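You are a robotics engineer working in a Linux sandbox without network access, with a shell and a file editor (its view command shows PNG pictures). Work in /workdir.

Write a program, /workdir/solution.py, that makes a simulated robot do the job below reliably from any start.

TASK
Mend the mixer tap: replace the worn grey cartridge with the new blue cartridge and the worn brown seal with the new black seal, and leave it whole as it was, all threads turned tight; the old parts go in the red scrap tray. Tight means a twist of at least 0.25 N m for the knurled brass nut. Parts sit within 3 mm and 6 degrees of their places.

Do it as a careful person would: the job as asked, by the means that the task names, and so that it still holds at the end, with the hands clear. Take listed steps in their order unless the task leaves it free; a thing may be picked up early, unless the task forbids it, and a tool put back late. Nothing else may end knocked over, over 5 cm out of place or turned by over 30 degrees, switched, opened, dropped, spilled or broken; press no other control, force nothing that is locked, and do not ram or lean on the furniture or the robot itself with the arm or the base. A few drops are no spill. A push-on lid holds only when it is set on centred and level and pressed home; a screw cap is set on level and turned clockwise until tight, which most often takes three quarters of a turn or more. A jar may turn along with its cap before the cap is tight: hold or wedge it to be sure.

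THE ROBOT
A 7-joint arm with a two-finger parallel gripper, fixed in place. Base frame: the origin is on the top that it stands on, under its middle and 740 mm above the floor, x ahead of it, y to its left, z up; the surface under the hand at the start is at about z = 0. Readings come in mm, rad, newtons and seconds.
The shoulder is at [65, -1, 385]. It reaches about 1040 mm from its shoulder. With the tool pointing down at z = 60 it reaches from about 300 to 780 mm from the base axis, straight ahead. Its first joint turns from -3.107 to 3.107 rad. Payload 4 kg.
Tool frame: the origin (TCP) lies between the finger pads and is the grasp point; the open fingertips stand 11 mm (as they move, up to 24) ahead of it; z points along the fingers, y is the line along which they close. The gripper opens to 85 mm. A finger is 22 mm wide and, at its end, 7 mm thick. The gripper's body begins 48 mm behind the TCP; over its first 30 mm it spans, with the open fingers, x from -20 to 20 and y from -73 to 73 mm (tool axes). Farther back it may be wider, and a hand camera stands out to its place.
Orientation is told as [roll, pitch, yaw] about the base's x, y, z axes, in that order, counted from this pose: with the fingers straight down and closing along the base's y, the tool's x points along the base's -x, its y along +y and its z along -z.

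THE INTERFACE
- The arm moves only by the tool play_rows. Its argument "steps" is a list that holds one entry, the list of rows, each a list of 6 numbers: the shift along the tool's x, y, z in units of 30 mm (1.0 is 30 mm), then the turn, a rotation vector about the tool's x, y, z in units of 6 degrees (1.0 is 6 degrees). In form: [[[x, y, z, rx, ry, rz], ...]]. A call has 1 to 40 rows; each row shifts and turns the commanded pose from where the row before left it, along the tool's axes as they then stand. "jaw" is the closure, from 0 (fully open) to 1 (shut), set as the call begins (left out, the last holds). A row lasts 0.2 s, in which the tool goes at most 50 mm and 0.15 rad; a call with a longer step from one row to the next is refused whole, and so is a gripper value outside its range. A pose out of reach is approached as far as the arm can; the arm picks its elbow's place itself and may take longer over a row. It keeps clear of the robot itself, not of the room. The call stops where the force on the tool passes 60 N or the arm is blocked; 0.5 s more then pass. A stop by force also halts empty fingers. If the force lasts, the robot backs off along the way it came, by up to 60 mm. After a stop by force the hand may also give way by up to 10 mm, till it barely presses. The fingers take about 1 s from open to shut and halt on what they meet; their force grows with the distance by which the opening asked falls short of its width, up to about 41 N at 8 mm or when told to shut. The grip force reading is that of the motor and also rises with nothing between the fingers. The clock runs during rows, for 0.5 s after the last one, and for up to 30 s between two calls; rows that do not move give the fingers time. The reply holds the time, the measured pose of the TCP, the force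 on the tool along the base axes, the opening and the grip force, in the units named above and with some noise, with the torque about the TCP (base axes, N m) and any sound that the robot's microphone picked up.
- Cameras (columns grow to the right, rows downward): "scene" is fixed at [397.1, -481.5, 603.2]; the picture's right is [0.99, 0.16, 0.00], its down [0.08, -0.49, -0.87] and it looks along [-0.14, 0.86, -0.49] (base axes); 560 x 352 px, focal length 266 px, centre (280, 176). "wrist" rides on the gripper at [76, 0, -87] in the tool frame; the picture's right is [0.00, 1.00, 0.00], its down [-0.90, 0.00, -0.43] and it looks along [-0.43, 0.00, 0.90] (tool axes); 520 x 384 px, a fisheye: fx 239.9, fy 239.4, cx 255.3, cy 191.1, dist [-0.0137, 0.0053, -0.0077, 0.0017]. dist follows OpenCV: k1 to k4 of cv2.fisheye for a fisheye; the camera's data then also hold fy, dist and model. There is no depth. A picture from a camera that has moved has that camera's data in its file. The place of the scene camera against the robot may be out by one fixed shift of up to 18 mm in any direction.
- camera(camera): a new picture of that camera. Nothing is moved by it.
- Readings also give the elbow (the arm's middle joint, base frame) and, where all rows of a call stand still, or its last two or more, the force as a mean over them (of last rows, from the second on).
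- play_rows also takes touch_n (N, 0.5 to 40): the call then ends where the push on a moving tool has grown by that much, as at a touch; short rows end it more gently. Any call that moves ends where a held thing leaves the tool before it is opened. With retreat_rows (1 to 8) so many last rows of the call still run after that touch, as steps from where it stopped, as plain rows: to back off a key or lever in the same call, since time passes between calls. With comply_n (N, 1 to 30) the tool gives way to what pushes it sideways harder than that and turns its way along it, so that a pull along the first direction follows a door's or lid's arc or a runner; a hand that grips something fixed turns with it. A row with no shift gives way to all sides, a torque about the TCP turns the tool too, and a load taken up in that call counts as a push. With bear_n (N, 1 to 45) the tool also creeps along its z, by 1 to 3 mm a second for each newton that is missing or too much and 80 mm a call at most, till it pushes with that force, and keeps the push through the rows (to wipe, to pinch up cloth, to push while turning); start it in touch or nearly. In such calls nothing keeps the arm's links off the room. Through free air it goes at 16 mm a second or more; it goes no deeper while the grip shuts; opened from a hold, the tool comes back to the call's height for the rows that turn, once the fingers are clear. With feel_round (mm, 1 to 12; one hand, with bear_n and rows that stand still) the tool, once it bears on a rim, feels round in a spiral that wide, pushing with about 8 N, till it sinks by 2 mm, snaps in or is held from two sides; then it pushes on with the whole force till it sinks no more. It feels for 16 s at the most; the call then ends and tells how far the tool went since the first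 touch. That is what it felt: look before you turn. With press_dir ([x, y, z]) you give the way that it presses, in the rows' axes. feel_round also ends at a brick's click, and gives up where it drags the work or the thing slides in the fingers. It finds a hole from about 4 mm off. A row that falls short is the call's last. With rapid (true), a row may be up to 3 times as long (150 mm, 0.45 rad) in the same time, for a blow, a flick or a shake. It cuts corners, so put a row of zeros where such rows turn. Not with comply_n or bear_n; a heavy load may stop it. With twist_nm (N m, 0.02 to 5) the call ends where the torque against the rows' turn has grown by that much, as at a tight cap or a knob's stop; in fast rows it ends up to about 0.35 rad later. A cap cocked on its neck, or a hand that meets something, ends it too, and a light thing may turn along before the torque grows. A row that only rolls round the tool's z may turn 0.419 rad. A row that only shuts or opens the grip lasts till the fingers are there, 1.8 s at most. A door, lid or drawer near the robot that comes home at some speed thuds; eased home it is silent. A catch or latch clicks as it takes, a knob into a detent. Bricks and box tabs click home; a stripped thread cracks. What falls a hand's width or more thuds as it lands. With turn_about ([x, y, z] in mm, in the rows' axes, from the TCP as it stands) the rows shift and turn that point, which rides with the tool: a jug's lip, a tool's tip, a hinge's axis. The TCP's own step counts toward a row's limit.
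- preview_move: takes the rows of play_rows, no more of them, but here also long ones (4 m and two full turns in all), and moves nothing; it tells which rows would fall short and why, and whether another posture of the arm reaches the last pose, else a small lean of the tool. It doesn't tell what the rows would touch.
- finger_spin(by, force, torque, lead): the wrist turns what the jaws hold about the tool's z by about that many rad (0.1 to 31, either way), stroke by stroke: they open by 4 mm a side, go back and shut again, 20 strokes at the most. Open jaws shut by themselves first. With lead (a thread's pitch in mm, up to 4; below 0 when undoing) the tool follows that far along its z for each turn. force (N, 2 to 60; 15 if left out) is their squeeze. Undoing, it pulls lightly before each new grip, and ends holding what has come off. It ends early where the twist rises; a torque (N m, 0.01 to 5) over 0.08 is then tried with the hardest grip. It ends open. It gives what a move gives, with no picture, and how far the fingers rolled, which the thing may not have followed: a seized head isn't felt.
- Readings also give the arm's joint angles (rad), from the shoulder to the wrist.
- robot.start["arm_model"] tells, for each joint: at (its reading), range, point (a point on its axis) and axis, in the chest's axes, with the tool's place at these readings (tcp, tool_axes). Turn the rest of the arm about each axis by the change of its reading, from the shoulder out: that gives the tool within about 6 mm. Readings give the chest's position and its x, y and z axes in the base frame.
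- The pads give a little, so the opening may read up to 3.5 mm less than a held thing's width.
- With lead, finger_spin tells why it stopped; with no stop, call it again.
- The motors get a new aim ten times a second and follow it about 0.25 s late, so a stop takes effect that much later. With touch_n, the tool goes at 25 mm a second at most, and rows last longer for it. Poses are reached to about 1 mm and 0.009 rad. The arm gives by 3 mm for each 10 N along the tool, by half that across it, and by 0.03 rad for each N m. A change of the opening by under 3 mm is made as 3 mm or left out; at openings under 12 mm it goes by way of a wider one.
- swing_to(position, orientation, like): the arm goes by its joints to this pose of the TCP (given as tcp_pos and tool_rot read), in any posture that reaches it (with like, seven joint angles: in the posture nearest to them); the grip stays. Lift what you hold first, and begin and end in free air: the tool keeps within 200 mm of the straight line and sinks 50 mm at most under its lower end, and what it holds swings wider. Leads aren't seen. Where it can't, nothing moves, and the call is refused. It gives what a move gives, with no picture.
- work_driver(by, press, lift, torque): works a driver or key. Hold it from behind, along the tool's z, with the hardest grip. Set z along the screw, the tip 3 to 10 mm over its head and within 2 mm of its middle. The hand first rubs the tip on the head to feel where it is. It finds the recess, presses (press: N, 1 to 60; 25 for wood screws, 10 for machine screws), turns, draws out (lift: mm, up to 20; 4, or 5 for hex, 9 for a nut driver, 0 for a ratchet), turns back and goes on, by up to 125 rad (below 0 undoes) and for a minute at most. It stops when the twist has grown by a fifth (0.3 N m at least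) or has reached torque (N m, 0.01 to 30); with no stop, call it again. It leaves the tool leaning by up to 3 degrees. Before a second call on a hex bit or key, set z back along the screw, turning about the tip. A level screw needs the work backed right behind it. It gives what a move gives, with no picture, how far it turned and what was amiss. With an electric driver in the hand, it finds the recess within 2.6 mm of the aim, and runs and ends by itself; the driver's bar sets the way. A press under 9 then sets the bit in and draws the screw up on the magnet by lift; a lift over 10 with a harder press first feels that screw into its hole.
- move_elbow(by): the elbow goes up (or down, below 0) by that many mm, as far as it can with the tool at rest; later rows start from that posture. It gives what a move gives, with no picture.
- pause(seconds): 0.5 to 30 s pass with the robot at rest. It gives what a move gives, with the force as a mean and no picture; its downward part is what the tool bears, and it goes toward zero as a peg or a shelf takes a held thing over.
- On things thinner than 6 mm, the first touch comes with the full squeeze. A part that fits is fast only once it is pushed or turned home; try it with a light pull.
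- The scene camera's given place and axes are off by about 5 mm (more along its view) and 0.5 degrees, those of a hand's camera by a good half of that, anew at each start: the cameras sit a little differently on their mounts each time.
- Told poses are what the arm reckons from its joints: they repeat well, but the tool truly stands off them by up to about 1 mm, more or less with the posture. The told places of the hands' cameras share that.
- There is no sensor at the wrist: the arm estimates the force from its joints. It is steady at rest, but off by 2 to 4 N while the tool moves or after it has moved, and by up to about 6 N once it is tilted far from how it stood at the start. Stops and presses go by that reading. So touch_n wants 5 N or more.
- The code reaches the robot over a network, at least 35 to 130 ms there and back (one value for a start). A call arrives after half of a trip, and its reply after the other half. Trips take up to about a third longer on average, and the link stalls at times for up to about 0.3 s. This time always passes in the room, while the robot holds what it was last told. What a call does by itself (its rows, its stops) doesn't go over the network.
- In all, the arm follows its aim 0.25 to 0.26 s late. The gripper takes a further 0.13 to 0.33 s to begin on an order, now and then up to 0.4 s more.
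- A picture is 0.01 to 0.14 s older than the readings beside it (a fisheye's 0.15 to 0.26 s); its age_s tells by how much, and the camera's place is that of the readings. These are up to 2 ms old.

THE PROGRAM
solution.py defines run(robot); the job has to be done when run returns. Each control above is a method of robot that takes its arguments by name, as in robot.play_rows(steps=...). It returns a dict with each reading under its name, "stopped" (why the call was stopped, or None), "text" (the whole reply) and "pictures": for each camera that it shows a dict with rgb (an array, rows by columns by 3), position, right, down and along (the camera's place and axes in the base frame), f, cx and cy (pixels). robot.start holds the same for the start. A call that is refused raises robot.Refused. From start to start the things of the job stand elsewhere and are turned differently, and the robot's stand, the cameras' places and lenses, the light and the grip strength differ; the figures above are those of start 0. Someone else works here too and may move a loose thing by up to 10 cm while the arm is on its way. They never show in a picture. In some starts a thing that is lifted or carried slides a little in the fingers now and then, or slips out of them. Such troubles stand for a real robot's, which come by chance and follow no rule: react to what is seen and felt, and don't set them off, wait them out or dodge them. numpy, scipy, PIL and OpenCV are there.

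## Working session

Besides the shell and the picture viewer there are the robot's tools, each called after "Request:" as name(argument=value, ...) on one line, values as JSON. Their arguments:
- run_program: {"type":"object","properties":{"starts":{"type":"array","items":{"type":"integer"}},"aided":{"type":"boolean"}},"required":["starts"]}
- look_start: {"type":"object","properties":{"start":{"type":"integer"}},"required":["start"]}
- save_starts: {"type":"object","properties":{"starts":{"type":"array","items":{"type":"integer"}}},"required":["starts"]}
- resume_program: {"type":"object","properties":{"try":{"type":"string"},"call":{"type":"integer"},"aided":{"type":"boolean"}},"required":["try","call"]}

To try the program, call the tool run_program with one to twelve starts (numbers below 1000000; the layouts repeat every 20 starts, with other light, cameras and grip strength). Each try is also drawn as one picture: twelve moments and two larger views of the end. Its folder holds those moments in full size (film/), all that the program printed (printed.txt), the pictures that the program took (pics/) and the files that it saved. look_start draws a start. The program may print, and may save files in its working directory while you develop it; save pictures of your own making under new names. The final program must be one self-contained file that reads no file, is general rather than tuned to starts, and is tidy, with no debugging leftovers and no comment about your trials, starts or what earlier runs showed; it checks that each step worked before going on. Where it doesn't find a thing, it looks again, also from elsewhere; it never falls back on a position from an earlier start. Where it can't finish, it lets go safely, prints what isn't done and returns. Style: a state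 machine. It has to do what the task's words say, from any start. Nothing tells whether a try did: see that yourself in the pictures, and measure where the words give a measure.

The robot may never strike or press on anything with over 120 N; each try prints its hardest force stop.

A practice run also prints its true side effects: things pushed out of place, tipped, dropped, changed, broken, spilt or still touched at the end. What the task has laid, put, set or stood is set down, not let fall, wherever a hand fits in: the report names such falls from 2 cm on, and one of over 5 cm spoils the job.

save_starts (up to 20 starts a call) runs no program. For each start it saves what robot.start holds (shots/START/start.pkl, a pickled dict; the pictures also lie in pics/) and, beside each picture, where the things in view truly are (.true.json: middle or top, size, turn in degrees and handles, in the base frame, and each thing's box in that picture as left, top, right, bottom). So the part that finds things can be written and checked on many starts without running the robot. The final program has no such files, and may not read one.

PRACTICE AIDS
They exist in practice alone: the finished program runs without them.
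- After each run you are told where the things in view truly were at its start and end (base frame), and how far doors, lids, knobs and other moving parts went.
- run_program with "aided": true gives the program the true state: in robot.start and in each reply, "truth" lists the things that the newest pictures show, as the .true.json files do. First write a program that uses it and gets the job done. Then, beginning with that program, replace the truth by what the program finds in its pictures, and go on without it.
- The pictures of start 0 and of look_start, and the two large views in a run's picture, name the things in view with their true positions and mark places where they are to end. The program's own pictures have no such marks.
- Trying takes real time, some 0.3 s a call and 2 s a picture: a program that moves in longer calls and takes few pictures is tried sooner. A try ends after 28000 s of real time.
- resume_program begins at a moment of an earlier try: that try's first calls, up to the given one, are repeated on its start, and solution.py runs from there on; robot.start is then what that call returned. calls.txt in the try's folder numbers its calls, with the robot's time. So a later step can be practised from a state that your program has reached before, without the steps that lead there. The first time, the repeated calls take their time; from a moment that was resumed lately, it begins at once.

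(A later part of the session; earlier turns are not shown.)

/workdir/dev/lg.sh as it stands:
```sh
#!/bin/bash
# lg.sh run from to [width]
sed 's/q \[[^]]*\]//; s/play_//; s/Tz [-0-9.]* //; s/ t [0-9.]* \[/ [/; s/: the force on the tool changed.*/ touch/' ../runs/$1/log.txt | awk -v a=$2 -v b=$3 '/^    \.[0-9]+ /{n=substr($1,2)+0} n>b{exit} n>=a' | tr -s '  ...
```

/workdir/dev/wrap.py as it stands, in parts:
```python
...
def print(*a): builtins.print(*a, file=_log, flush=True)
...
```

```bash
cd /workdir/dev && cat > z2.py <<'E'
import sys,difflib,re
def rd(d):
    L=[l.split() for l in open(f'../runs/{d}/calls.txt')]; t=0; out=[]
    for l in L: out.append((int(l[0]),round(float(l[1])-t,1),' '.join(l[3:]),float(l[1]))); t=float(l[1])
    return out
a,b=rd(sys.argv[1]),rd(sys.argv[2])
st=[(int(c),s,n) for s,n,c in re.findall(r'^([A-Z_]+) \[(.*)\] call (\d+)',open(f'../runs/{sys.argv[2]}/log.txt').read(),re.M)]
cur=lambda j:[(s,n) for c,s,n in st if c<=j][-1]
import numpy as np
n,m=len(a),len(b); D=np.zeros((n+1,m+1)); D[:,0]=np.arange(n+1); D[0]=np.arange(m+1)
c=lambda x,y:(3 if x[2]!=y[2] else min(1.5,abs(x[1]-y[1])/(1+.3*min(x[1],y[1]))))
for i in range(n):
    for j in range(m): D[i+1,j+1]=min(D[i,j]+c(a[i],b[j]),D[i,j+1]+1,D[i+1,j]+1)
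i,j,o=n,m,[]
while i and j:
    if np.isclose(D[i,j],D[i-1,j-1]+c(a[i-1],b[j-1])):
        if c(a[i-1],b[j-1])>.35: o.append(('~',a[i-1],b[j-1][:2],cur(j-1)))
        i-=1;j-=1
    elif np.isclose(D[i,j],D[i-1,j]+1): o.append(('A',a[i-1],j,cur(j-1))); i-=1
    else: o.append(('B',i,b[j-1],cur(j-1))); j-=1
for x in o[::-1]: print(*x)
E
python z2.py 041_start315 042_start315; awk '{$1=$2=$3="";print}' ../runs/041_start315/calls.txt | sort | uniq -c
```

```text
~ (7, 4.6, 'play_rows', 11.6) (7, 3.6) ('FIND_TAP', 'handle')
~ (8, 1.5, 'play_rows', 13.1) (8, 0.8) ('FIND_TAP', 'handle')
A (94, 1.0, 'swing_to', 140.2) 93 ('LOCATE', 'nut')
B 106 (106, 0.8, 'play_rows', 155.1) ('UNSCREW', 'nut')
~ (109, 1.2, 'play_rows', 165.0) (109, 2.1) ('UNSCREW', 'nut')
~ (112, 3.6, 'play_rows', 173.3) (112, 2.9) ('UNSCREW', 'nut')
~ (113, 2.2, 'play_rows', 175.5) (113, 1.4) ('UNSCREW', 'nut')
A (115, 0.8, 'play_rows', 179.1) 114 ('UNSCREW', 'nut')
B 119 (119, 0.8, 'play_rows', 183.6) ('UNSCREW', 'nut')
B 123 (124, 0.8, 'play_rows', 193.4) ('UNSCREW', 'nut')
A (128, 0.8, 'play_rows', 206.4) 128 ('UNSCREW', 'nut')
B 159 (160, 1.2, 'swing_to', 256.7) ('LOCATE', 'pressure ring')
~ (179, 2.1, 'play_rows', 290.1) (180, 1.2) ('LOCATE', 'pressure ring')
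~ (180, 1.6, 'play_rows', 291.7) (181, 0.8) ('LOCATE', 'pressure ring')
B 214 (216, 2.8, 'play_rows', 336.0) ('TAKE', 'worn cartridge')
A (216, 2.8, 'play_rows', 341.1) 217 ('TAKE', 'worn cartridge')
~ (228, 1.2, 'play_rows', 360.6) (229, 2.0) ('LOCATE', 'worn cartridge')
~ (229, 0.8, 'play_rows', 361.4) (230, 1.6) ('LOCATE', 'worn cartridge')
B 251 (253, 1.0, 'play_rows', 388.8) ('FIT', 'new cartridge')
B 251 (254, 0.8, 'play_rows', 389.6) ('FIT', 'new cartridge')
B 252 (256, 1.0, 'play_rows', 391.4) ('FIT', 'new cartridge')
B 281 (286, 0.8, 'play_rows', 428.2) ('TAKE', 'new seal')
~ (303, 2.5, 'play_rows', 461.4) (308, 1.8) ('TAKE', 'new seal')
~ (310, 14.3, 'play_rows', 485.4) (315, 17.2) ('FIT', 'new seal')
B 310 (316, 0.8, 'play_rows', 489.1) ('FIT', 'new seal')
~ (314, 3.2, 'play_rows', 492.9) (320, 2.3) ('PRESS', 'new seal')
B 321 (328, 1.0, 'swing_to', 506.8) ('LOCATE', 'new seal')
B 332 (340, 1.3, 'move_elbow', 520.8) ('TAKE', 'pressure ring')
A (343, 0.9, 'play_rows', 531.7) 350 ('FIT', 'pressure ring')
A (344, 0.8, 'play_rows', 532.5) 350 ('FIT', 'pressure ring')
A (345, 0.8, 'play_rows', 533.3) 350 ('FIT', 'pressure ring')
A (346, 0.7, 'play_rows', 534.0) 350 ('FIT', 'pressure ring')
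A (355, 0.8, 'play_rows', 550.5) 358 ('PRESS', 'pressure ring')
~ (360, 1.4, 'move_elbow', 556.6) (363, 1.9) ('LOCATE', 'pressure ring')
A (361, 2.1, 'play_rows', 558.7) 363 ('LOCATE', 'pressure ring')
~ (362, 2.0, 'swing_to', 560.7) (364, 1.2) ('LOCATE', 'pressure ring')
A (363, 1.8, 'play_rows', 562.5) 364 ('LOCATE', 'pressure ring')
A (415, 0.8, 'play_rows', 646.2) 415 ('TIGHTEN', 'nut')
~ (439, 2.8, 'play_rows', 687.7) (439, 1.0) ('TIGHTEN', 'nut')
~ (444, 2.1, 'play_rows', 700.0) (444, 2.7) ('PRESS', 'nut')
B 446 (447, 0.7, 'play_rows', 698.8) ('PRESS', 'nut')
B 461 (463, 1.5, 'swing_to', 716.2) ('TAKE', 'shroud')
B 479 (482, 0.8, 'play_rows', 742.2) ('PRESS', 'shroud')
~ (481, 2.2, 'play_rows', 747.7) (484, 2.8) ('PRESS', 'shroud')
B 481 (485, 1.4, 'play_rows', 748.6) ('PRESS', 'shroud')
B 481 (486, 0.8, 'play_rows', 749.4) ('PRESS', 'shroud')
B 486 (492, 1.1, 'swing_to', 755.9) ('LOCATE', 'shroud')
~ (515, 1.6, 'play_rows', 793.8) (521, 0.7) ('PRESS', 'handle')
     77    camera
      9    move_elbow
    441    play_rows
     15    swing_to
```

```bash
cd /workdir/dev && for r in "1 9" "316 324" "434 448" "514 528"; do ./lg.sh 042_start315 $r 190 | grep -v "^ T "; echo; done; sed -n '505,522p' ../runs/041_start315/calls.txt | tr '\n' ';'; cat > ../solution.py <<'E'
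def run(robot):
    print(robot.start['text'])
E
```

```text
 .1 1 [488.2 30.4 354.9] L0.0 F [-0.2, 0.2, 0.1] w 85.2 
 .2 move_ {'by': 300} [488.1 30.5 354.9] L0.1 F [0.6, -1.0, -1.1] w 85.2 out of reach, approached as far as the arm can: row 1
 .3 swing [488.1 30.3 354.9] L0.0 F [-0.2, -1.4, -1.2] w 85.2 
 .4 5 [488.4 29.9 339.8] L0.2 F [1.0, -0.4, -0.8] w 85.2 
 .5 1 [488.4 30. 340. ] L0.3 F [1.0, -0.5, -0.8] w 85.2 
 .7 13 [ 509.9 -419.3 340.2] L0.2 F [-0.9, 0.5, 0.3] w 85.2 
 .8 1 [ 510.1 -418.5 340. ] L0.0 F [-0.5, 0.3, -1.7] w 85.2 

 .316 1 [ 0.5 0.1 119.4] L0.2 F [0.6, -0.6, 3.4] w 32.7 
PRESS [new seal] call 316 t 489.1
 .317 1 {'jaw': 0.45} [ -0.4 -0.5 117.4] L0.2 F [0.3, 0.1, 0.0] w 46.8 
 .318 3 [ 0.4 0.4 145.6] L0.2 F [1.1, -1.1, -2.1] w 46.8 
 .319 1 {'jaw': 0.71} [ 0.6 0.2 145.4] L0.3 F [0.9, -0.8, -1.5] w 24.9 
 .320 12 {'touch_n': 10} [ 0.6 0.2 126.2] L0.3 F [-0.1, -1.1, -0.3] w 24.9 stopped in row 9 touch
 .321 8 {'bear_n': 30.0} [ 1.7 0.5 114.3] L0.4 F [-4.5, 3.5, 29.8] w 26.4 
 .322 3 [ 1.3 0.7 114.6] L0.2 F [0.6, 0.6, 1.3] w 24.9 stopped in row 2: the held thing left the tool; the commanded pose is 
 .323 1 [ 1.2 0.7 115.5] L0.1 F [0.1, -0.3, 0.0] w 24.9 
 .324 1 {'jaw': 0.0} [ 1.2 0.7 115.6] L0.1 F [0.3, -0.2, -0.2] w 85.2 

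 .434 1 {'jaw': 0.31} [ 0.5 2.2 99.4] L0.1 F [-0.6, -0.6, -0.5] w 59.7 
 .435 1 [ 0.6 2.4 99.7] L0.1 F [0.1, 0.0, 0.6] w 59.7 
 .436 1 [-0.1 0.9 98.6] L0.1 F [0.3, -1.2, -0.3] w 59.7 
 .437 1 [ 0.5 -0.2 98.9] L0.1 F [0.8, 0.3, -0.6] w 59.7 
 .438 1 {'jaw': 1.0} [ 0.4 0.3 99.3] L0.4 F [0.7, 0.9, 0.0] w 44.1 
 .439 15 {'twist_nm': 0.35} [ 0.3 0.1 99.2] L0.3 F [0.7, 0.4, 0.6] w 44.1 stopped in row 3: the torque grew by the amount asked; the commanded p
PRESS [nut] call 439 t 682.9
 .440 1 {'jaw': 0.31} [ 0.3 0.1 99.1] L0.3 F [0.5, -0.6, -0.4] w 59.1 
 .441 23 [ 0.8 0.6 145.8] L0.2 F [-0.6, -0.3, -2.1] w 59.7 
 .442 1 {'jaw': 0.71} [ 0.3 0.1 145.1] L0.2 F [0.7, 0.0, -1.6] w 25.5 
 .443 9 {'touch_n': 10} [ -0.4 -0.1 124.3] L0.2 F [0.0, -1.0, 0.6] w 25.5 stopped in row 9 touch
 .444 8 {'bear_n': 30.0} [ 1.5 -0. 124.2] L0.1 F [-7.3, 4.3, 31.6] w 24.3 
 .445 4 [ 1.6 -0.1 124.2] L0.2 F [-2.6, 1.1, 9.5] w 24.9 
 .446 1 [ 1.1 0.1 124.5] L0.2 F [-0.8, -0.9, 1.3] w 24.9 
 .447 1 [ 0.6 0.4 125.5] L0.2 F [0.1, 0.4, -0.1] w 24.9 
 .448 1 {'jaw': 0.0} [ 0.2 -0.1 125.4] L0.2 F [1.4, -1.2, -0.6] w 85.2 

 .514 1 [ -0.1 -0.3 158.1] L0.2 F [0.7, -0.6, -1.1] w 42.0 
 .515 1 [ 0.4 1.8 157.6] L0.2 F [0.2, -0.7, -1.2] w 42.0 
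 .516 1 [ -0.4 0.1 158.2] L0.2 F [0.0, -0.1, -1.6] w 42.0 
 .517 10 {'touch_n': 10} [ 0.2 0.3 133.3] L0.2 F [-0.3, -0.9, 1.5] w 42.0 stopped in row 10 touch
PRESS [handle] call 517 t 791.4
 .518 1 {'jaw': 0.34} [ 0.2 0.3 133.3] L0.2 F [-0.1, -1.3, 1.1] w 56.1 
 .519 3 [ -1.1 -0.3 164.4] L0.3 F [-0.4, -0.6, -1.3] w 56.1 
 .520 1 {'jaw': 1.0} [ -1.1 -0.2 164.4] L0.4 F [-0.2, -0.7, -1.1] w 0.0 
 .521 1 [ 0.1 -0.4 163.8] L0.2 F [-0.2, -0.8, 0.1] w 0.0 
 .522 5 {'touch_n': 10} [ 0.4 -0.2 155.5] L0.2 F [-0.4, -0.2, 0.4] w 0.0 stopped in row 5 touch
 .523 8 {'bear_n': 30.0} [ 0.7 0.2 155.4] L0.3 F [-4.7, 5.3, 29.7] w 0.0 
 .524 3 [ 0.6 0.2 155.5] L0.2 F [-1.1, 1.4, 7.3] w 0.0 
 .525 1 [ 0.5 0.2 155.5] L0.2 F [0.1, -0.2, 0.0] w 0.0 
 .526 1 [ 0.3 0.4 156.8] L0.2 F [0.0, -0.2, -1.1] w 0.0 
 .527 1 {'jaw': 0.0} [ 0.3 0.4 156.9] L0.2 F [-0.1, -0.3, -1.1] w 85.2 
 .528 2 [ -0.2 -0.9 170.3] L0.2 F [0.0, -1.4, -0.5] w 85.2 
LOCATE [handle] call 528 t 806.0

505 782.8 s play_rows;506 783.6 s play_rows;507 783.8 s camera;508 784.7 s play_rows;509 785.4 s play_rows;510 786.2 s play_rows;511 788.8 s play_rows;512 789.6 s play_rows;513 791.0 s play_rows;514 792.2 s play_rows;515 793.8 s play_rows;516 795.5 s play_rows;517 797.7 s play_rows;518 799.0 s play_rows;519 799.8 s play_rows;520 800.6 s play_rows;521 802.6 s play_rows;522 803.7 s play_rows;
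```

Request:
resume_program(try="041_start315", call=515)

```text
start 315: the program ran to its end; ended at 794 s after 0 calls; force stops 1, the hardest at 170 N; side effects: none; picture: runs/043_start315/film.png
truly, at the start (base frame, mm): new blue cartridge middle [170.0, -235.0, 40.0], turned -69.0 degrees; new black seal middle [150.0, -181.0, 8.0], turned -69.0 degrees; chrome shroud middle [401.0, -294.0, 87.0], turned -51.0 degrees; mixer handle middle [376.0, -313.0, 119.0], turned -51.0 degrees; red scrap tray top [504.0, -454.0, 4.0], turned -51.0 degrees; tap leaflet middle [509.0, -138.0, 133.0], turned -55.0 degrees; basin mixer box middle [297.0, 251.0, 30.0], turned -48.0 degrees
truly, at the end (base frame, mm): chrome shroud middle [401.0, -295.0, 87.0], turned -51.0 degrees; mixer handle middle [376.0, -313.0, 119.0], turned -51.0 degrees; worn grey cartridge middle [510.0, -476.0, 40.0], turned -53.0 degrees; worn brown seal middle [505.0, -430.0, 8.0], turned -49.0 degrees; red scrap tray top [505.0, -455.0, 4.0], turned -51.0 degrees; tap leaflet middle [509.0, -138.0, 133.0], turned -55.0 degrees; red scrap tray middle [505.0, -455.0, 8.0], turned -51.0 degrees; spares tray middle [160.0, -207.0, 8.0], turned -69.0 degrees
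clock: 793.8
tcp_pos: [399.5, -293.5, 163.9]
tool_rot: [-0.001, -0.002, 0.675]
ft_force: [-0.6, -1.9, -2.1]
mean force: [-0.5, -1.7, -2.19]
ft_torque: [0.38, -0.1, -0.19]
width: 0.0
finger_force: 27.9
joint angles: [-0.204, 0.764, 0.798, 1.85, -0.728, 0.845, -1.093]
elbow: [347.0, -67.0, 685.1]
joints allow a turn about the tool's z of: [2.269, -5.76]
chest position: [0.2, -0.0, 384.9]
chest axes: [[1.0, 0.0, 0.0], [0.0, 1.0, 0.0], [0.0, 0.0, 1.0]]
stops so far: 1, the hardest at 170 N
```

Request:
resume_program(try="041_start315", call=7)

```text
start 315: the program ran to its end; ended at 12 s after 0 calls; force stops 0; side effects: none; picture: runs/044_start315/film.png
truly, at the start (base frame, mm): new blue cartridge middle [170.0, -235.0, 40.0], turned -69.0 degrees; new black seal middle [150.0, -181.0, 8.0], turned -69.0 degrees; chrome shroud middle [401.0, -294.0, 87.0], turned -51.0 degrees; mixer handle middle [376.0, -313.0, 119.0], turned -51.0 degrees; red scrap tray top [504.0, -454.0, 4.0], turned -51.0 degrees; tap leaflet middle [509.0, -138.0, 133.0], turned -55.0 degrees; basin mixer box middle [297.0, 251.0, 30.0], turned -48.0 degrees
truly, at the end (base frame, mm): new blue cartridge middle [170.0, -235.0, 40.0], turned -69.0 degrees; new black seal middle [150.0, -181.0, 8.0], turned -69.0 degrees; chrome shroud middle [401.0, -294.0, 87.0], turned -51.0 degrees; mixer handle middle [376.0, -313.0, 119.0], turned -51.0 degrees; red scrap tray top [504.0, -454.0, 4.0], turned -51.0 degrees; red scrap tray middle [504.0, -454.0, 8.0], turned -51.0 degrees; tap leaflet middle [509.0, -138.0, 133.0], turned -55.0 degrees
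clock: 11.6
tcp_pos: [511.5, -424.5, 339.1]
tool_rot: [0.002, -0.002, -1.492]
ft_force: [-0.1, -1.1, -2.5]
ft_torque: [0.11, -0.09, 0.08]
width: 85.2
finger_force: 0.1
joint angles: [-0.733, 0.812, 0.061, 0.841, -0.045, 1.489, 2.429]
elbow: [282.9, -209.0, 674.2]
joints allow a turn about the tool's z of: [5.934, -0.698]
chest position: [0.2, -0.0, 384.9]
chest axes: [[1.0, 0.0, 0.0], [0.0, 1.0, 0.0], [0.0, 0.0, 1.0]]
```

Request:
resume_program(try="041_start315", call=314)

```text
start 315: the program ran to its end; ended at 490 s after 0 calls; force stops 0; side effects: none; picture: runs/045_start315/film.png
truly, at the start (base frame, mm): new blue cartridge middle [170.0, -235.0, 40.0], turned -69.0 degrees; new black seal middle [150.0, -181.0, 8.0], turned -69.0 degrees; chrome shroud middle [401.0, -294.0, 87.0], turned -51.0 degrees; mixer handle middle [376.0, -313.0, 119.0], turned -51.0 degrees; red scrap tray top [504.0, -454.0, 4.0], turned -51.0 degrees; tap leaflet middle [509.0, -138.0, 133.0], turned -55.0 degrees; basin mixer box middle [297.0, 251.0, 30.0], turned -48.0 degrees
truly, at the end (base frame, mm): new blue cartridge middle [401.0, -294.0, 89.0], turned -49.0 degrees; new black seal middle [401.0, -294.0, 101.0], turned -116.0 degrees; pressure ring middle [415.0, -538.0, 4.0], turned 53.0 degrees; chrome shroud middle [381.0, -463.0, 19.0], turned -47.0 degrees; mixer handle middle [307.0, -242.0, 13.0], turned 9.0 degrees; knurled brass nut middle [332.0, -529.0, 16.0], turned -46.0 degrees; worn grey cartridge middle [509.0, -476.0, 40.0], turned -54.0 degrees; worn brown seal middle [503.0, -426.0, 8.0], turned -40.0 degrees; red scrap tray top [504.0, -455.0, 4.0], turned -51.0 degrees; tap leaflet middle [509.0, -138.0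, 133.0], turned -55.0 degrees; red scrap tray middle [504.0, -455.0, 8.0], turned -51.0 degrees; spares tray middle [160.0, -207.0, 8.0], turned -69.0 degrees
clock: 490.2
tcp_pos: [399.2, -294.5, 128.1]
tool_rot: [0.0, 0.002, 0.644]
ft_force: [-0.3, -0.9, -0.6]
ft_torque: [0.13, 0.1, 0.08]
width: 24.9
finger_force: 0.1
joint angles: [-0.295, 0.799, 0.646, 1.862, -0.707, 0.724, -1.148]
elbow: [348.9, -95.0, 676.2]
joints allow a turn about the tool's z of: [2.269, -5.76]
chest position: [0.2, -0.0, 384.9]
chest axes: [[1.0, 0.0, 0.0], [0.0, 1.0, 0.0], [0.0, 0.0, 1.0]]
stopped in row 12: the force on the tool changed by as much as was asked; the commanded pose now lies on the row's line, as far along as the tool got
```

```bash
cd /workdir/dev && sed -n '312,324p;350,366p' ../runs/041_start315/calls.txt | tr '\n' ';'; ./lg.sh 042_start315 350 366 150 | grep -v "^ T "; cat > ../solution.py <<'E'
def run(robot):
    print(*[l for l in robot.start['text'].split('\n') if not l.startswith(('chest','clock','joints al','mean','finger'))],sep='; ')
E
```

```text
312 488.3 s play_rows;313 489.7 s play_rows;314 492.9 s play_rows;315 495.1 s play_rows;316 496.4 s play_rows;317 497.1 s play_rows;318 498.9 s play_rows;319 500.5 s play_rows;320 501.3 s play_rows;321 503.4 s move_elbow;322 504.1 s play_rows;323 504.2 s camera;324 505.1 s play_rows;350 540.8 s play_rows;351 542.2 s play_rows;352 545.1 s play_rows;353 547.8 s play_rows;354 549.7 s play_rows;355 550.5 s play_rows;356 551.3 s play_rows;357 553.1 s play_rows;358 554.4 s play_rows;359 555.2 s play_rows;360 556.6 s move_elbow;361 558.7 s play_rows;362 560.7 s swing_to;363 562.5 s play_rows;364 563.3 s play_rows;365 563.4 s camera;366 564.3 s play_rows; .351 15 {'touch_n': 10} [ -0.3 -0.1 115.6] L0.1 F [-0.9, -1.0, 7.1] w 34.8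 
 .352 1 [ -0.3 -0.1 115.6] L0.1 F [0.3, -2.0, 1.0] w 34.8 
PRESS [pressure ring] call 352 t 539.3
 .353 1 {'jaw': 0.42} [ -0.4 -0.1 115.5] L0.1 F [0.3, -2.0, 0.3] w 48.9 
 .354 3 [ 0.2 -0.1 145.2] L0.1 F [1.0, -1.0, -1.6] w 48.9 
 .355 1 {'jaw': 0.71} [ 0.2 -0.2 145. ] L0.1 F [0.7, -1.0, -1.5] w 24.9 
 .356 10 {'touch_n': 10} [ 0.5 0.2 121.5] L0.1 F [-0.1, -1.8, 1.9] w 24.9 stopped in row 10 touch
 .357 8 {'bear_n': 30.0} [ 1.7 0.2 121.2] L0.2 F [-4.5, 2.7, 28.7] w 24.0 
 .358 3 [ 1.2 0.2 121.7] L0.2 F [0.0, -0.6, 1.6] w 23.1 stopped in row 3: the held thing left the tool; the commanded pose is 
 .359 1 [ 1.2 0.3 122.4] L0.2 F [0.5, -0.5, -1.3] w 26.1 
 .360 1 {'jaw': 0.0} [ 1.2 0.2 122.8] L0.2 F [-0.1, -0.1, -1.3] w 85.2 
 .361 4 [ -0. 0.2 170.3] L0.2 F [0.0, -0.5, -1.9] w 85.2 
LOCATE [pressure ring] call 361 t 554.7
 .362 1 {'jaw': 0.0} [ -0.2 0.1 169.9] L0.2 F [-0.2, -0.7, -1.9] w 85.2 
 .363 move_ {'by': 300} [ -0.2 0.1 170.2] L0.2 F [-0.5, -0.7, -1.7] w 85.2 out of reach, approached as far as the arm can: row 1
 .364 swing [ -0.4 0.1 169.8] L0.2 F [0.0, -1.1, -1.4] w 85.2 
 .365 1 [ -0.4 -0. 169.8] L0.2 F [0.1, -1.0, -1.3] w 85.2 
 L[is_seated] pressure ring 0.32 <[-0.1 -0.2 91.1] tilt 0 yaw 0>
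 is_seated() -> True p366 0.1s
The pressure ring is fitted.
BEGIN_STEP [nut] call 366 t 559.4
LOCATE [nut] call 366 t 559.4
```

Request:
resume_program(try="041_start315", call=363)

```text
start 315: the program ran to its end; ended at 559 s after 0 calls; force stops 0; side effects: none; picture: runs/046_start315/film.png
truly, at the start (base frame, mm): new blue cartridge middle [170.0, -235.0, 40.0], turned -69.0 degrees; new black seal middle [150.0, -181.0, 8.0], turned -69.0 degrees; chrome shroud middle [401.0, -294.0, 87.0], turned -51.0 degrees; mixer handle middle [376.0, -313.0, 119.0], turned -51.0 degrees; red scrap tray top [504.0, -454.0, 4.0], turned -51.0 degrees; tap leaflet middle [509.0, -138.0, 133.0], turned -55.0 degrees; basin mixer box middle [297.0, 251.0, 30.0], turned -48.0 degrees
truly, at the end (base frame, mm): new blue cartridge middle [401.0, -294.0, 89.0], turned -50.0 degrees; new black seal middle [401.0, -294.0, 87.0], turned -116.0 degrees; pressure ring middle [402.0, -294.0, 95.0], turned -36.0 degrees; chrome shroud middle [381.0, -463.0, 19.0], turned -47.0 degrees; mixer handle middle [307.0, -242.0, 13.0], turned 9.0 degrees; knurled brass nut middle [332.0, -529.0, 16.0], turned -46.0 degrees; worn grey cartridge middle [509.0, -476.0, 40.0], turned -54.0 degrees; worn brown seal middle [503.0, -426.0, 8.0], turned -40.0 degrees; red scrap tray top [504.0, -455.0, 4.0], turned -51.0 degrees; tap leaflet middle [509.0, -138.0, 133.0], turned -55.0 degrees; red scrap tray middle [504.0, -455.0, 8.0], turned -51.0 degrees; spares tray middle [160.0, -207.0, 8.0], turned -69.0 degrees
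tcp_pos: [399.5, -294.1, 169.7]; tool_rot: [0.004, -0.002, 0.672]; ft_force: [0.1, -1.3, -0.1]; ft_torque: [0.26, 0.14, 0.07]; width: 85.2; joint angles: [-0.698, 0.637, 0.03, 1.819, -0.03, 0.688, -1.724]; elbow: [248.9, -165.0, 723.2]
```

Request:
resume_program(try="041_start315", call=444)

```text
start 315: the program ran to its end; ended at 700 s after 0 calls; force stops 0; side effects: wj tap cartridge is still touched; wj tap nut is still touched; picture: runs/047_start315/film.png
truly, at the start (base frame, mm): new blue cartridge middle [170.0, -235.0, 40.0], turned -69.0 degrees; new black seal middle [150.0, -181.0, 8.0], turned -69.0 degrees; chrome shroud middle [401.0, -294.0, 87.0], turned -51.0 degrees; mixer handle middle [376.0, -313.0, 119.0], turned -51.0 degrees; red scrap tray top [504.0, -454.0, 4.0], turned -51.0 degrees; tap leaflet middle [509.0, -138.0, 133.0], turned -55.0 degrees; basin mixer box middle [297.0, 251.0, 30.0], turned -48.0 degrees
truly, at the end (base frame, mm): new blue cartridge middle [401.0, -294.0, 89.0], turned -50.0 degrees; chrome shroud middle [381.0, -463.0, 19.0], turned -47.0 degrees; mixer handle middle [307.0, -242.0, 13.0], turned 9.0 degrees; knurled brass nut middle [401.0, -294.0, 85.0], turned -57.0 degrees; worn grey cartridge middle [509.0, -476.0, 40.0], turned -54.0 degrees; worn brown seal middle [503.0, -426.0, 8.0], turned -40.0 degrees; red scrap tray top [504.0, -455.0, 4.0], turned -51.0 degrees; tap leaflet middle [509.0, -138.0, 133.0], turned -55.0 degrees; red scrap tray middle [504.0, -455.0, 8.0], turned -51.0 degrees; spares tray middle [160.0, -207.0, 8.0], turned -69.0 degrees
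tcp_pos: [400.4, -295.4, 124.1]; tool_rot: [-0.001, -0.002, 0.586]; ft_force: [-5.3, 1.6, 29.6]; ft_torque: [0.44, 0.44, 0.1]; width: 24.0; joint angles: [-0.691, 0.73, 0.042, 1.843, -0.054, 0.569, -1.789]; elbow: [273.0, -183.0, 698.1]
```

```bash
cd /workdir/dev && sed -n '386,490p' ../runs/041_start315/calls.txt | awk '{printf "%s:%.1f%s ", $1, $2-t, ($4=="play_rows"?"":$4); t=$2}'; echo; grep -E "^    \.(39[3-9]|4[0-4][0-9]) " ../runs/042_start315/log.txt | grep -vE "play_ 1 " | cut -c1-190 | tr -s ' '
```

```text
386:591.1 387:0.9 388:1.1 389:3.1 390:0.8 391:2.3 392:2.9 393:1.1 394:3.1 395:0.8 396:1.9 397:2.9 398:1.4 399:2.8 400:0.8 401:1.7 402:2.9 403:1.1 404:3.0 405:0.8 406:1.9 407:2.9 408:1.2 409:2.8 410:0.8 411:2.0 412:2.9 413:1.4 414:3.0 415:0.8 416:0.8 417:1.9 418:2.9 419:1.4 420:3.0 421:0.8 422:1.9 423:2.9 424:1.4 425:2.9 426:0.8 427:1.9 428:2.9 429:1.2 430:3.0 431:0.8 432:1.8 433:1.0 434:1.2 435:0.8 436:0.7 437:0.8 438:1.9 439:2.8 440:1.2 441:4.8 442:1.6 443:2.6 444:2.1 445:1.2 446:0.8 447:1.8 448:1.4 449:0.8 450:0.9swing_to 451:0.8 452:0.1camera 453:0.9 454:2.0 455:0.8 456:0.1camera 457:1.2 458:0.8 459:0.1camera 460:3.3 461:1.0 462:0.8 463:0.1camera 464:2.7 465:1.9 466:0.8 467:0.1camera 468:4.4 469:0.8 470:0.1camera 471:0.9 472:0.8 473:0.7 474:0.8 475:5.2 476:0.8 477:1.4 478:1.6 479:1.4 480:2.2 481:2.2 482:1.0 483:0.8 484:1.8 485:1.4 486:0.8 487:0.8 488:0.1camera 489:0.9 490:1.7 
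 .393 play_ 11 {'twist_nm': 0.39} t 598.4 [ 0. 0. 103.4] L0.1 F [-0.3, -1.3, 0.5] Tz 0.2 w 44.7 q [ 0.1 0.5 -1.7] 
 .395 play_ 8 t 603.0 [ -0.2 0. 103.1] L0.2 F [0.2, -1.2, 0.2] Tz 0.07 w 58.8 q [-1. 0.9 0.4] 
 .398 play_ 11 {'twist_nm': 0.39} t 608.6 [ 0.1 0.4 103.2] L0.2 F [1.7, -1.4, -0.3] Tz 0.02 w 44.7 q [ 0.1 0.5 -1.6] 
 .400 play_ 8 t 612.7 [ 0.2 -0.2 102.9] L0.0 F [0.4, 0.3, -0.9] Tz 0.01 w 58.8 q [-0.9 0.9 0.5] 
 .403 play_ 11 {'twist_nm': 0.39} t 618.2 [ 0. 0.8 102.1] L0.2 F [1.8, 0.4, -0.4] Tz -0.01 w 44.7 q [ 0.1 0.5 -1.6] 
 .405 play_ 8 t 622.3 [ 0.6 -0.8 102.5] L0.1 F [-0.9, 0.0, 0.2] Tz 0.07 w 58.8 q [-0.9 0.9 0.5] 
 .408 play_ 11 {'twist_nm': 0.39} t 627.8 [ 0.1 0.5 101.6] L0.3 F [1.6, -0.2, -0.2] Tz 0.06 w 44.7 q [ 0.1 0.5 -1.6] 
 .410 play_ 8 t 632.1 [ -0.1 -0.6 102.3] L0.2 F [0.5, -0.1, -1.4] Tz -0.01 w 58.8 q [-0.9 0.9 0.5] 
 .413 play_ 11 {'twist_nm': 0.39} t 638.0 [ 0.2 0.1 101.2] L0.2 F [-0.3, -0.4, 1.2] Tz -0.12 w 44.7 q [ 0.1 0.5 -1.6] 
 .415 play_ 8 t 642.3 [ 0.2 -0.1 101.2] L0.2 F [-0.9, -1.1, -1.4] Tz -0.07 w 58.8 q [-1. 0.9 0.5] 
 .418 play_ 11 {'twist_nm': 0.39} t 648.1 [ 0. 0. 101.1] L0.1 F [1.3, 0.7, 1.7] Tz 0.06 w 44.7 q [ 0.1 0.5 -1.7] 
 .420 play_ 8 t 652.9 [ -0.1 -0.3 100.1] L0.1 F [0.1, -0.9, -0.6] Tz 0.1 w 58.8 q [-1. 0.9 0.5] 
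 .423 play_ 11 {'twist_nm': 0.39} t 658.6 [ 0.2 0.2 100.3] L0.2 F [-1.1, 0.0, 0.4] Tz -0.04 w 44.7 q [ 0.1 0.5 -1.6] 
 .425 play_ 8 t 662.7 [-0.5 -0. 99.7] L0.2 F [-0.5, -0.2, -0.6] Tz -0.05 w 58.8 q [-0.9 0.9 0.5] 
 .428 play_ 11 {'twist_nm': 0.39} t 668.3 [-0.1 0.5 99.2] L0.1 F [-1.4, -1.1, -0.4] Tz 0.25 w 44.7 q [ 0.1 0.5 -1.6] 
 .430 play_ 8 t 672.3 [ 0.2 -0.4 99.2] L0.1 F [0.3, -1.1, -1.2] Tz -0.15 w 58.8 q [-0.9 0.9 0.5] 
 .433 play_ 11 {'twist_nm': 0.39} t 676.1 [ 0.6 1.5 99.4] L0.1 F [-3.9, -0.9, -1.8] Tz -0.52 w 44.1 q [-0.7 0.7 0.3] stopped in row 3: the torque grew by the amount asked; the commande
 .439 play_ 15 {'twist_nm': 0.35} t 682.9 [ 0.3 0.1 99.2] L0.3 F [0.7, 0.4, 0.6] Tz -0.42 w 44.1 q [-0.9 0.9 0.5] stopped in row 3: the torque grew by the amount asked; the commanded p
 .441 play_ 23 t 689.3 [ 0.8 0.6 145.8] L0.2 F [-0.6, -0.3, -2.1] Tz -0.01 w 59.7 q [-0.2 0.6 -2. ] 
 .443 play_ 9 {'touch_n': 10} t 693.2 [ -0.4 -0.1 124.3] L0.2 F [0.0, -1.0, 0.6] Tz 0.05 w 25.5 q [-0.2 0.6 -2. ] stopped in row 9: the force on the tool changed by as much as was aske
 .444 play_ 8 {'bear_n': 30.0} t 695.9 [ 1.5 -0. 124.2] L0.1 F [-7.3, 4.3, 31.6] Tz 0.01 w 24.3 q [-0.2 0.6 -2. ] 
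 .445 play_ 4 t 697.3 [ 1.6 -0.1 124.2] L0.2 F [-2.6, 1.1, 9.5] Tz -0.01 w 24.9 q [-0.2 0.6 -1.9] 
 .449 play_ 4 t 702.0 [ 0. 0.5 170.3] L0.1 F [0.3, -0.7, -2.2] Tz -0.17 w 85.2 q [-0.2 0.7 -1.9] 
```

Request:
resume_program(try="041_start315", call=481)

```text
start 315: the program ran to its end; ended at 749 s after 0 calls; force stops 0; side effects: wj tap shroud is still touched; picture: runs/048_start315/film.png
truly, at the start (base frame, mm): new blue cartridge middle [170.0, -235.0, 40.0], turned -69.0 degrees; new black seal middle [150.0, -181.0, 8.0], turned -69.0 degrees; chrome shroud middle [401.0, -294.0, 87.0], turned -51.0 degrees; mixer handle middle [376.0, -313.0, 119.0], turned -51.0 degrees; red scrap tray top [504.0, -454.0, 4.0], turned -51.0 degrees; tap leaflet middle [509.0, -138.0, 133.0], turned -55.0 degrees; basin mixer box middle [297.0, 251.0, 30.0], turned -48.0 degrees
truly, at the end (base frame, mm): new blue cartridge middle [401.0, -294.0, 89.0], turned -50.0 degrees; chrome shroud middle [401.0, -295.0, 87.0], turned -42.0 degrees; mixer handle middle [307.0, -242.0, 13.0], turned 9.0 degrees; worn grey cartridge middle [509.0, -476.0, 40.0], turned -54.0 degrees; worn brown seal middle [503.0, -426.0, 8.0], turned -40.0 degrees; red scrap tray top [504.0, -455.0, 4.0], turned -51.0 degrees; tap leaflet middle [509.0, -138.0, 133.0], turned -55.0 degrees; red scrap tray middle [504.0, -455.0, 8.0], turned -51.0 degrees; spares tray middle [160.0, -207.0, 8.0], turned -69.0 degrees
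tcp_pos: [401.0, -295.4, 128.9]; tool_rot: [-0.003, 0.0, 0.675]; ft_force: [-4.4, 2.5, 30.8]; ft_torque: [0.49, 0.31, 0.02]; width: 24.9; joint angles: [-0.677, 0.719, 0.059, 1.843, -0.072, 0.578, -1.686]; elbow: [273.0, -178.0, 701.1]
```

```bash
cd /workdir/dev && ./lg.sh 042_start315 470 492 170 | grep -v "^ T "
```

```text
 .470 17 [ -0.8 0.4 160.7] L0.1 F [-0.8, -0.6, -0.6] w 50.7 
 .471 1 [ -0.6 0.3 161.1] L0.1 F [-0.8, -0.6, -0.5] w 50.7 
 fit_in_hand() -> ([0.41, -0.44, 0.0] 0.34) p472 0.1s
 .473 1 [ -0.3 -0.9 161. ] L0.1 F [-0.1, -0.5, -0.7] w 50.7 
 .474 1 [ 0.4 0.5 160.6] L0.1 F [-0.2, -0.3, -1.5] w 50.7 
 .475 1 [ -0.3 -1. 160.4] L0.4 F [-0.3, 0.3, 0.4] w 50.7 
 .476 1 [ 0.3 0.5 160.3] L0.1 F [-0.9, -0.9, -1.4] w 50.7 
 .477 23 {'touch_n': 10} [ 0.8 0.6 96.5] L0.1 F [-0.9, 0.8, 4.8] w 50.7 
 .478 1 [ 0.7 0.5 96.5] L0.1 F [0.7, 0.0, 3.2] w 50.7 
PRESS [shroud] call 478 t 737.1
 .479 1 {'jaw': 0.24} [ 0.1 0.4 96.3] L0.1 F [-0.3, -0.2, -0.1] w 65.7 
 .480 5 [ 0.2 0.2 143.8] L0.1 F [1.1, -0.7, -1.6] w 65.7 
 .481 1 {'jaw': 0.71} [ 0.2 0.3 144. ] L0.1 F [0.9, -0.8, -1.5] w 25.5 
 .482 1 [ 0.5 0.1 145.2] L0.1 F [0.4, -0.9, -1.6] w 25.5 
 .483 7 {'touch_n': 10} [ -0.1 0. 129.2] L0.0 F [0.6, -0.2, 0.5] w 25.5 stopped in row 7 touch
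 .484 8 {'bear_n': 30.0} [ 2.3 0. 128.9] L0.2 F [-4.5, 4.1, 31.6] w 24.3 
 .485 4 [ 1.8 -0. 129. ] L0.2 F [1.1, -0.9, 6.4] w 24.9 
 .486 1 [ 1.1 -0.4 129.2] L0.2 F [0.6, -1.3, 2.7] w 24.3 
 .487 1 [ -0.1 -0.8 129.5] L0.2 F [0.0, -1.4, -0.4] w 24.9 stopped in row 1: the held thing left the tool; the commanded pose is 
 .488 1 [ 2.6 0. 145.8] L0.2 F [0.7, -0.6, -0.5] w 24.9 
 .489 1 {'jaw': 0.0} [ 2.5 0.3 145.5] L0.3 F [-0.1, -0.1, -0.9] w 84.9 
 .490 3 [ -0.5 -0.2 170.1] L0.3 F [0.1, -0.4, -1.1] w 84.9 
LOCATE [shroud] call 490 t 754.0
 .491 1 {'jaw': 0.0} [ -0.5 -0.3 169.9] L0.3 F [0.0, -0.7, -1.1] w 84.9 
 .492 swing [ -0.4 -0.5 169.9] L0.3 F [-0.4, -0.2, -1.8] w 84.9 
```

```bash
cd /workdir/dev && sed -n '481,516p' ../runs/041_start315/calls.txt | awk '{printf "%s:%.1f%s ", $1, $2-t, ($4=="play_rows"?"":$4); t=$2}'; echo; echo; sed -n '490,521p' ../runs/042_start315/calls.txt | awk '{printf "%s:%.1f%s ", $1, $2-t, ($4=="play_rows"?"":$4); t=$2}'; echo;  ./lg.sh 042_start315 494 514 170 | grep -v "^ T "
```

```text
481:747.7 482:1.0 483:0.8 484:1.8 485:1.4 486:0.8 487:0.8 488:0.1camera 489:0.9 490:1.7 491:0.7 492:0.1camera 493:1.3 494:0.8 495:0.1camera 496:5.6 497:2.4 498:4.8swing_to 499:0.8 500:0.1camera 501:2.5 502:1.7 503:0.9 504:0.1camera 505:3.9 506:0.8 507:0.2camera 508:0.9 509:0.7 510:0.8 511:2.6 512:0.8 513:1.4 514:1.2 515:1.6 516:1.7 

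490:754.0 491:0.8 492:1.1swing_to 493:0.8 494:0.1camera 495:0.9 496:1.6 497:0.8 498:0.1camera 499:1.2 500:0.8 501:0.1camera 502:6.1 503:2.4 504:4.2swing_to 505:0.8 506:0.0camera 507:2.6 508:1.8 509:0.8 510:0.1camera 511:3.9 512:0.8 513:0.1camera 514:1.0 515:0.8 516:0.8 517:2.9 518:1.2 519:1.2 520:1.6 521:0.7 
 .495 1 {'jaw': 0.0} [ -0.5 -0.4 169.8] L0.3 F [-0.4, -0.4, -1.8] w 84.9 
 .496 5 [-99.4 45.9 124.9] L0.2 F [0.1, 0.1, 0.9] w 84.9 
 .497 1 [-99.4 46.1 124.8] L0.2 F [1.2, 0.0, 0.7] w 84.9 
 .499 3 [-99.1 -49.5 125.6] L0.0 F [1.4, 0.3, -0.5] w 84.9 
 .500 1 [-99. -49. 125.5] L0.2 F [1.4, 0.4, -0.5] w 84.9 
 examine(handle) -> (0.55 <[-125.6 -23.9 -0. ] tilt 0 yaw 60>) p501 4.5s
 truth - mine [ 0.8 -0.8 0.5] tilt 0 yaw 9.0 8
TAKE [handle] call 501 t 762.2
 choose_grip() -> Grip<[-125.6 -23.9 25.2] tilt 180 yaw -30> w42+14.0 up[0. 0. 1.] p501 0.3s
 .502 1 {'jaw': 0.34} [-99. -49. 125.5] L0.2 F [1.3, 0.4, -0.4] w 56.1 
 .503 9 [-126. -23.8 65.2] L0.1 F [-0.4, -1.8, 0.7] w 56.1 
 .504 swing [-125.5 -23.8 64.8] L0.2 F [-0.7, 0.2, -1.3] w 56.1 
 .505 1 [-125.3 -23.8 64.9] L0.2 F [-0.4, 0.1, -1.2] w 56.1 
 L[take] handle 0.61 <[-125.4 -24.4 -0. ] tilt 0 yaw 60>
 .507 9 {'touch_n': 12} [-125.5 -23.7 25.9] L0.2 F [0.6, 0.4, 0.1] w 56.1 
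 .508 1 {'jaw': 1.0} [-125.6 -23.7 26.1] L0.3 F [0.5, 0.8, 0.4] w 42.0 
LIFT [handle] call 508 t 780.2
 .509 1 [-125.6 -23.7 26.1] L0.3 F [0.7, 0.6, 0.2] w 42.0 
 fit_in_hand() -> ([-0.09, -0.29, -0.0] 0.49) p510 0.1s
FIT [handle] call 510 t 781.0
 .511 16 [ 0.5 0.2 158.7] L0.2 F [0.7, -0.1, -1.7] w 42.0 
 .512 1 [ 0.1 -0. 158.4] L0.2 F [0.8, -0.1, -1.8] w 42.0 
 fit_in_hand() -> ([-0.51, -0.0, -0.02] 0.31) p513 0.1s
 .514 1 [ -0.1 -0.3 158.1] L0.2 F [0.7, -0.6, -1.1] w 42.0 
```

Request:
resume_program(try="041_start315", call=510)

```text
start 315: the program ran to its end; ended at 787 s after 0 calls; force stops 0; side effects: wj tap lever is still touched; picture: runs/049_start315/film.png
truly, at the start (base frame, mm): new blue cartridge middle [170.0, -235.0, 40.0], turned -69.0 degrees; new black seal middle [150.0, -181.0, 8.0], turned -69.0 degrees; chrome shroud middle [401.0, -294.0, 87.0], turned -51.0 degrees; mixer handle middle [376.0, -313.0, 119.0], turned -51.0 degrees; red scrap tray top [504.0, -454.0, 4.0], turned -51.0 degrees; tap leaflet middle [509.0, -138.0, 133.0], turned -55.0 degrees; basin mixer box middle [297.0, 251.0, 30.0], turned -48.0 degrees
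truly, at the end (base frame, mm): chrome shroud middle [401.0, -295.0, 87.0], turned -42.0 degrees; mixer handle middle [376.0, -313.0, 144.0], turned -53.0 degrees; worn grey cartridge middle [509.0, -476.0, 40.0], turned -54.0 degrees; worn brown seal middle [503.0, -426.0, 8.0], turned -40.0 degrees; red scrap tray top [504.0, -455.0, 4.0], turned -51.0 degrees; tap leaflet middle [509.0, -138.0, 133.0], turned -55.0 degrees; red scrap tray middle [504.0, -455.0, 8.0], turned -51.0 degrees; spares tray middle [160.0, -207.0, 8.0], turned -69.0 degrees
tcp_pos: [399.8, -294.0, 156.7]; tool_rot: [0.002, -0.002, 0.67]; ft_force: [0.2, -1.6, -1.1]; ft_torque: [0.29, 0.23, -0.12]; width: 42.0; joint angles: [-0.208, 0.782, 0.792, 1.848, -0.744, 0.838, -1.087]; elbow: [351.9, -69.0, 680.2]
```

Request:
resume_program(try="041_start315", call=511)

```text
start 315: the program ran to its end; ended at 789 s after 0 calls; force stops 0; side effects: wj tap lever is still touched; picture: runs/050_start315/film.png
truly, at the start (base frame, mm): new blue cartridge middle [170.0, -235.0, 40.0], turned -69.0 degrees; new black seal middle [150.0, -181.0, 8.0], turned -69.0 degrees; chrome shroud middle [401.0, -294.0, 87.0], turned -51.0 degrees; mixer handle middle [376.0, -313.0, 119.0], turned -51.0 degrees; red scrap tray top [504.0, -454.0, 4.0], turned -51.0 degrees; tap leaflet middle [509.0, -138.0, 133.0], turned -55.0 degrees; basin mixer box middle [297.0, 251.0, 30.0], turned -48.0 degrees
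truly, at the end (base frame, mm): chrome shroud middle [401.0, -295.0, 87.0], turned -42.0 degrees; mixer handle middle [376.0, -313.0, 119.0], turned -52.0 degrees; worn grey cartridge middle [509.0, -476.0, 40.0], turned -54.0 degrees; worn brown seal middle [503.0, -426.0, 8.0], turned -40.0 degrees; red scrap tray top [504.0, -455.0, 4.0], turned -51.0 degrees; tap leaflet middle [509.0, -138.0, 133.0], turned -55.0 degrees; red scrap tray middle [504.0, -455.0, 8.0], turned -51.0 degrees; spares tray middle [160.0, -207.0, 8.0], turned -69.0 degrees
tcp_pos: [400.3, -293.6, 131.8]; tool_rot: [-0.005, -0.003, 0.67]; ft_force: [2.0, 0.7, 8.0]; ft_torque: [0.04, 0.19, 0.24]; width: 42.0; joint angles: [-0.234, 0.82, 0.747, 1.868, -0.794, 0.775, -1.047]; elbow: [360.9, -79.0, 669.2]
```

Request:
resume_program(try="041_start315", call=513)

```text
start 315: the program ran to its end; ended at 791 s after 0 calls; force stops 0; side effects: none; picture: runs/051_start315/film.png
truly, at the start (base frame, mm): new blue cartridge middle [170.0, -235.0, 40.0], turned -69.0 degrees; new black seal middle [150.0, -181.0, 8.0], turned -69.0 degrees; chrome shroud middle [401.0, -294.0, 87.0], turned -51.0 degrees; mixer handle middle [376.0, -313.0, 119.0], turned -51.0 degrees; red scrap tray top [504.0, -454.0, 4.0], turned -51.0 degrees; tap leaflet middle [509.0, -138.0, 133.0], turned -55.0 degrees; basin mixer box middle [297.0, 251.0, 30.0], turned -48.0 degrees
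truly, at the end (base frame, mm): chrome shroud middle [401.0, -295.0, 87.0], turned -42.0 degrees; mixer handle middle [376.0, -313.0, 119.0], turned -53.0 degrees; worn grey cartridge middle [509.0, -476.0, 40.0], turned -54.0 degrees; worn brown seal middle [503.0, -426.0, 8.0], turned -40.0 degrees; red scrap tray top [504.0, -455.0, 4.0], turned -51.0 degrees; tap leaflet middle [509.0, -138.0, 133.0], turned -55.0 degrees; red scrap tray middle [504.0, -455.0, 8.0], turned -51.0 degrees; spares tray middle [160.0, -207.0, 8.0], turned -69.0 degrees
tcp_pos: [399.6, -293.5, 131.3]; tool_rot: [-0.003, -0.003, 0.672]; ft_force: [-0.1, -0.8, 0.0]; ft_torque: [0.28, 0.07, 0.21]; width: 56.1; joint angles: [-0.236, 0.82, 0.745, 1.869, -0.794, 0.775, -1.045]; elbow: [361.0, -79.0, 668.1]
```

Request:
resume_program(try="041_start315", call=514)

```text
start 315: the program ran to its end; ended at 793 s after 0 calls; force stops 0; side effects: none; picture: runs/052_start315/film.png
truly, at the start (base frame, mm): new blue cartridge middle [170.0, -235.0, 40.0], turned -69.0 degrees; new black seal middle [150.0, -181.0, 8.0], turned -69.0 degrees; chrome shroud middle [401.0, -294.0, 87.0], turned -51.0 degrees; mixer handle middle [376.0, -313.0, 119.0], turned -51.0 degrees; red scrap tray top [504.0, -454.0, 4.0], turned -51.0 degrees; tap leaflet middle [509.0, -138.0, 133.0], turned -55.0 degrees; basin mixer box middle [297.0, 251.0, 30.0], turned -48.0 degrees
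truly, at the end (base frame, mm): chrome shroud middle [401.0, -295.0, 87.0], turned -42.0 degrees; mixer handle middle [376.0, -313.0, 119.0], turned -53.0 degrees; worn grey cartridge middle [509.0, -476.0, 40.0], turned -54.0 degrees; worn brown seal middle [503.0, -426.0, 8.0], turned -40.0 degrees; red scrap tray top [504.0, -455.0, 4.0], turned -51.0 degrees; tap leaflet middle [509.0, -138.0, 133.0], turned -55.0 degrees; red scrap tray middle [504.0, -455.0, 8.0], turned -51.0 degrees; spares tray middle [160.0, -207.0, 8.0], turned -69.0 degrees
tcp_pos: [399.8, -293.4, 163.1]; tool_rot: [-0.005, -0.003, 0.672]; ft_force: [0.3, -0.8, -2.0]; ft_torque: [0.26, 0.18, -0.16]; width: 56.1; joint angles: [-0.204, 0.764, 0.796, 1.852, -0.733, 0.84, -1.093]; elbow: [346.9, -67.0, 685.2]
```

```bash
cd /workdir/runs; for d in 043 045 052; do ls ${d}_start315 ${d}_start315/pics | tr '\n' ' '; wc -l ${d}_start315/calls.txt; head -3 ${d}_start315/calls.txt; done; ls 041_start315/pics | head -5; cat 041_start315/pics/$(ls 041_start315/pics | grep json | sed -n 5p); ls -la --time-style=full-iso -d 04[3-9]_start315 05*_start315 | cut -c24-
```

```text
043_start315: calls.txt film film.png printed.txt solution.py 515 043_start315/calls.txt
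1 1.3 s play_rows
2 3.4 s move_elbow
3 4.5 s swing_to
045_start315: calls.txt film film.png printed.txt solution.py 314 045_start315/calls.txt
1 1.3 s play_rows
2 3.4 s move_elbow
3 4.5 s swing_to
052_start315: calls.txt film film.png printed.txt solution.py 514 052_start315/calls.txt
1 1.3 s play_rows
2 3.4 s move_elbow
3 4.5 s swing_to
000_scene.json
000_scene.png
000_wrist.json
000_wrist.png
007_wrist.json
{"position": [292.4, -375.5, 425.8], "right": [-0.593, 0.8052, -0.0024], "down": [0.7272, 0.5369, 0.4278], "along": [0.3457, 0.2519, -0.9039], "f": 239.9, "cx": 255.3, "cy": 191.1, "fy": 239.4, "dist": [-0.0137, 0.0053, -0.0077, 0.0017], "model": "fisheye", "age_s": 0.191}t 4096 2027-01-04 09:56:01.958749600 +0000 043_start315
t 4096 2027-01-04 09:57:05.210752268 +0000 044_start315
t 4096 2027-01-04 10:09:01.882782496 +0000 045_start315
t 4096 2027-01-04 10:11:47.590789485 +0000 046_start315
t 4096 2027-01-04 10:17:37.210804231 +0000 047_start315
t 4096 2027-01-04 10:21:02.226812879 +0000 048_start315
t 4096 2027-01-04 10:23:15.350818493 +0000 049_start315
t 4096 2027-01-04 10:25:05.638823145 +0000 050_start315
t 4096 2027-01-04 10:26:20.206826290 +0000 051_start315
t 4096 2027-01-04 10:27:34.646829430 +0000 052_start315ls: cannot access '043_start315/pics': No such file or directory
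ls: cannot access '045_start315/pics': No such file or directory
ls: cannot access '052_start315/pics': No such file or directory
```

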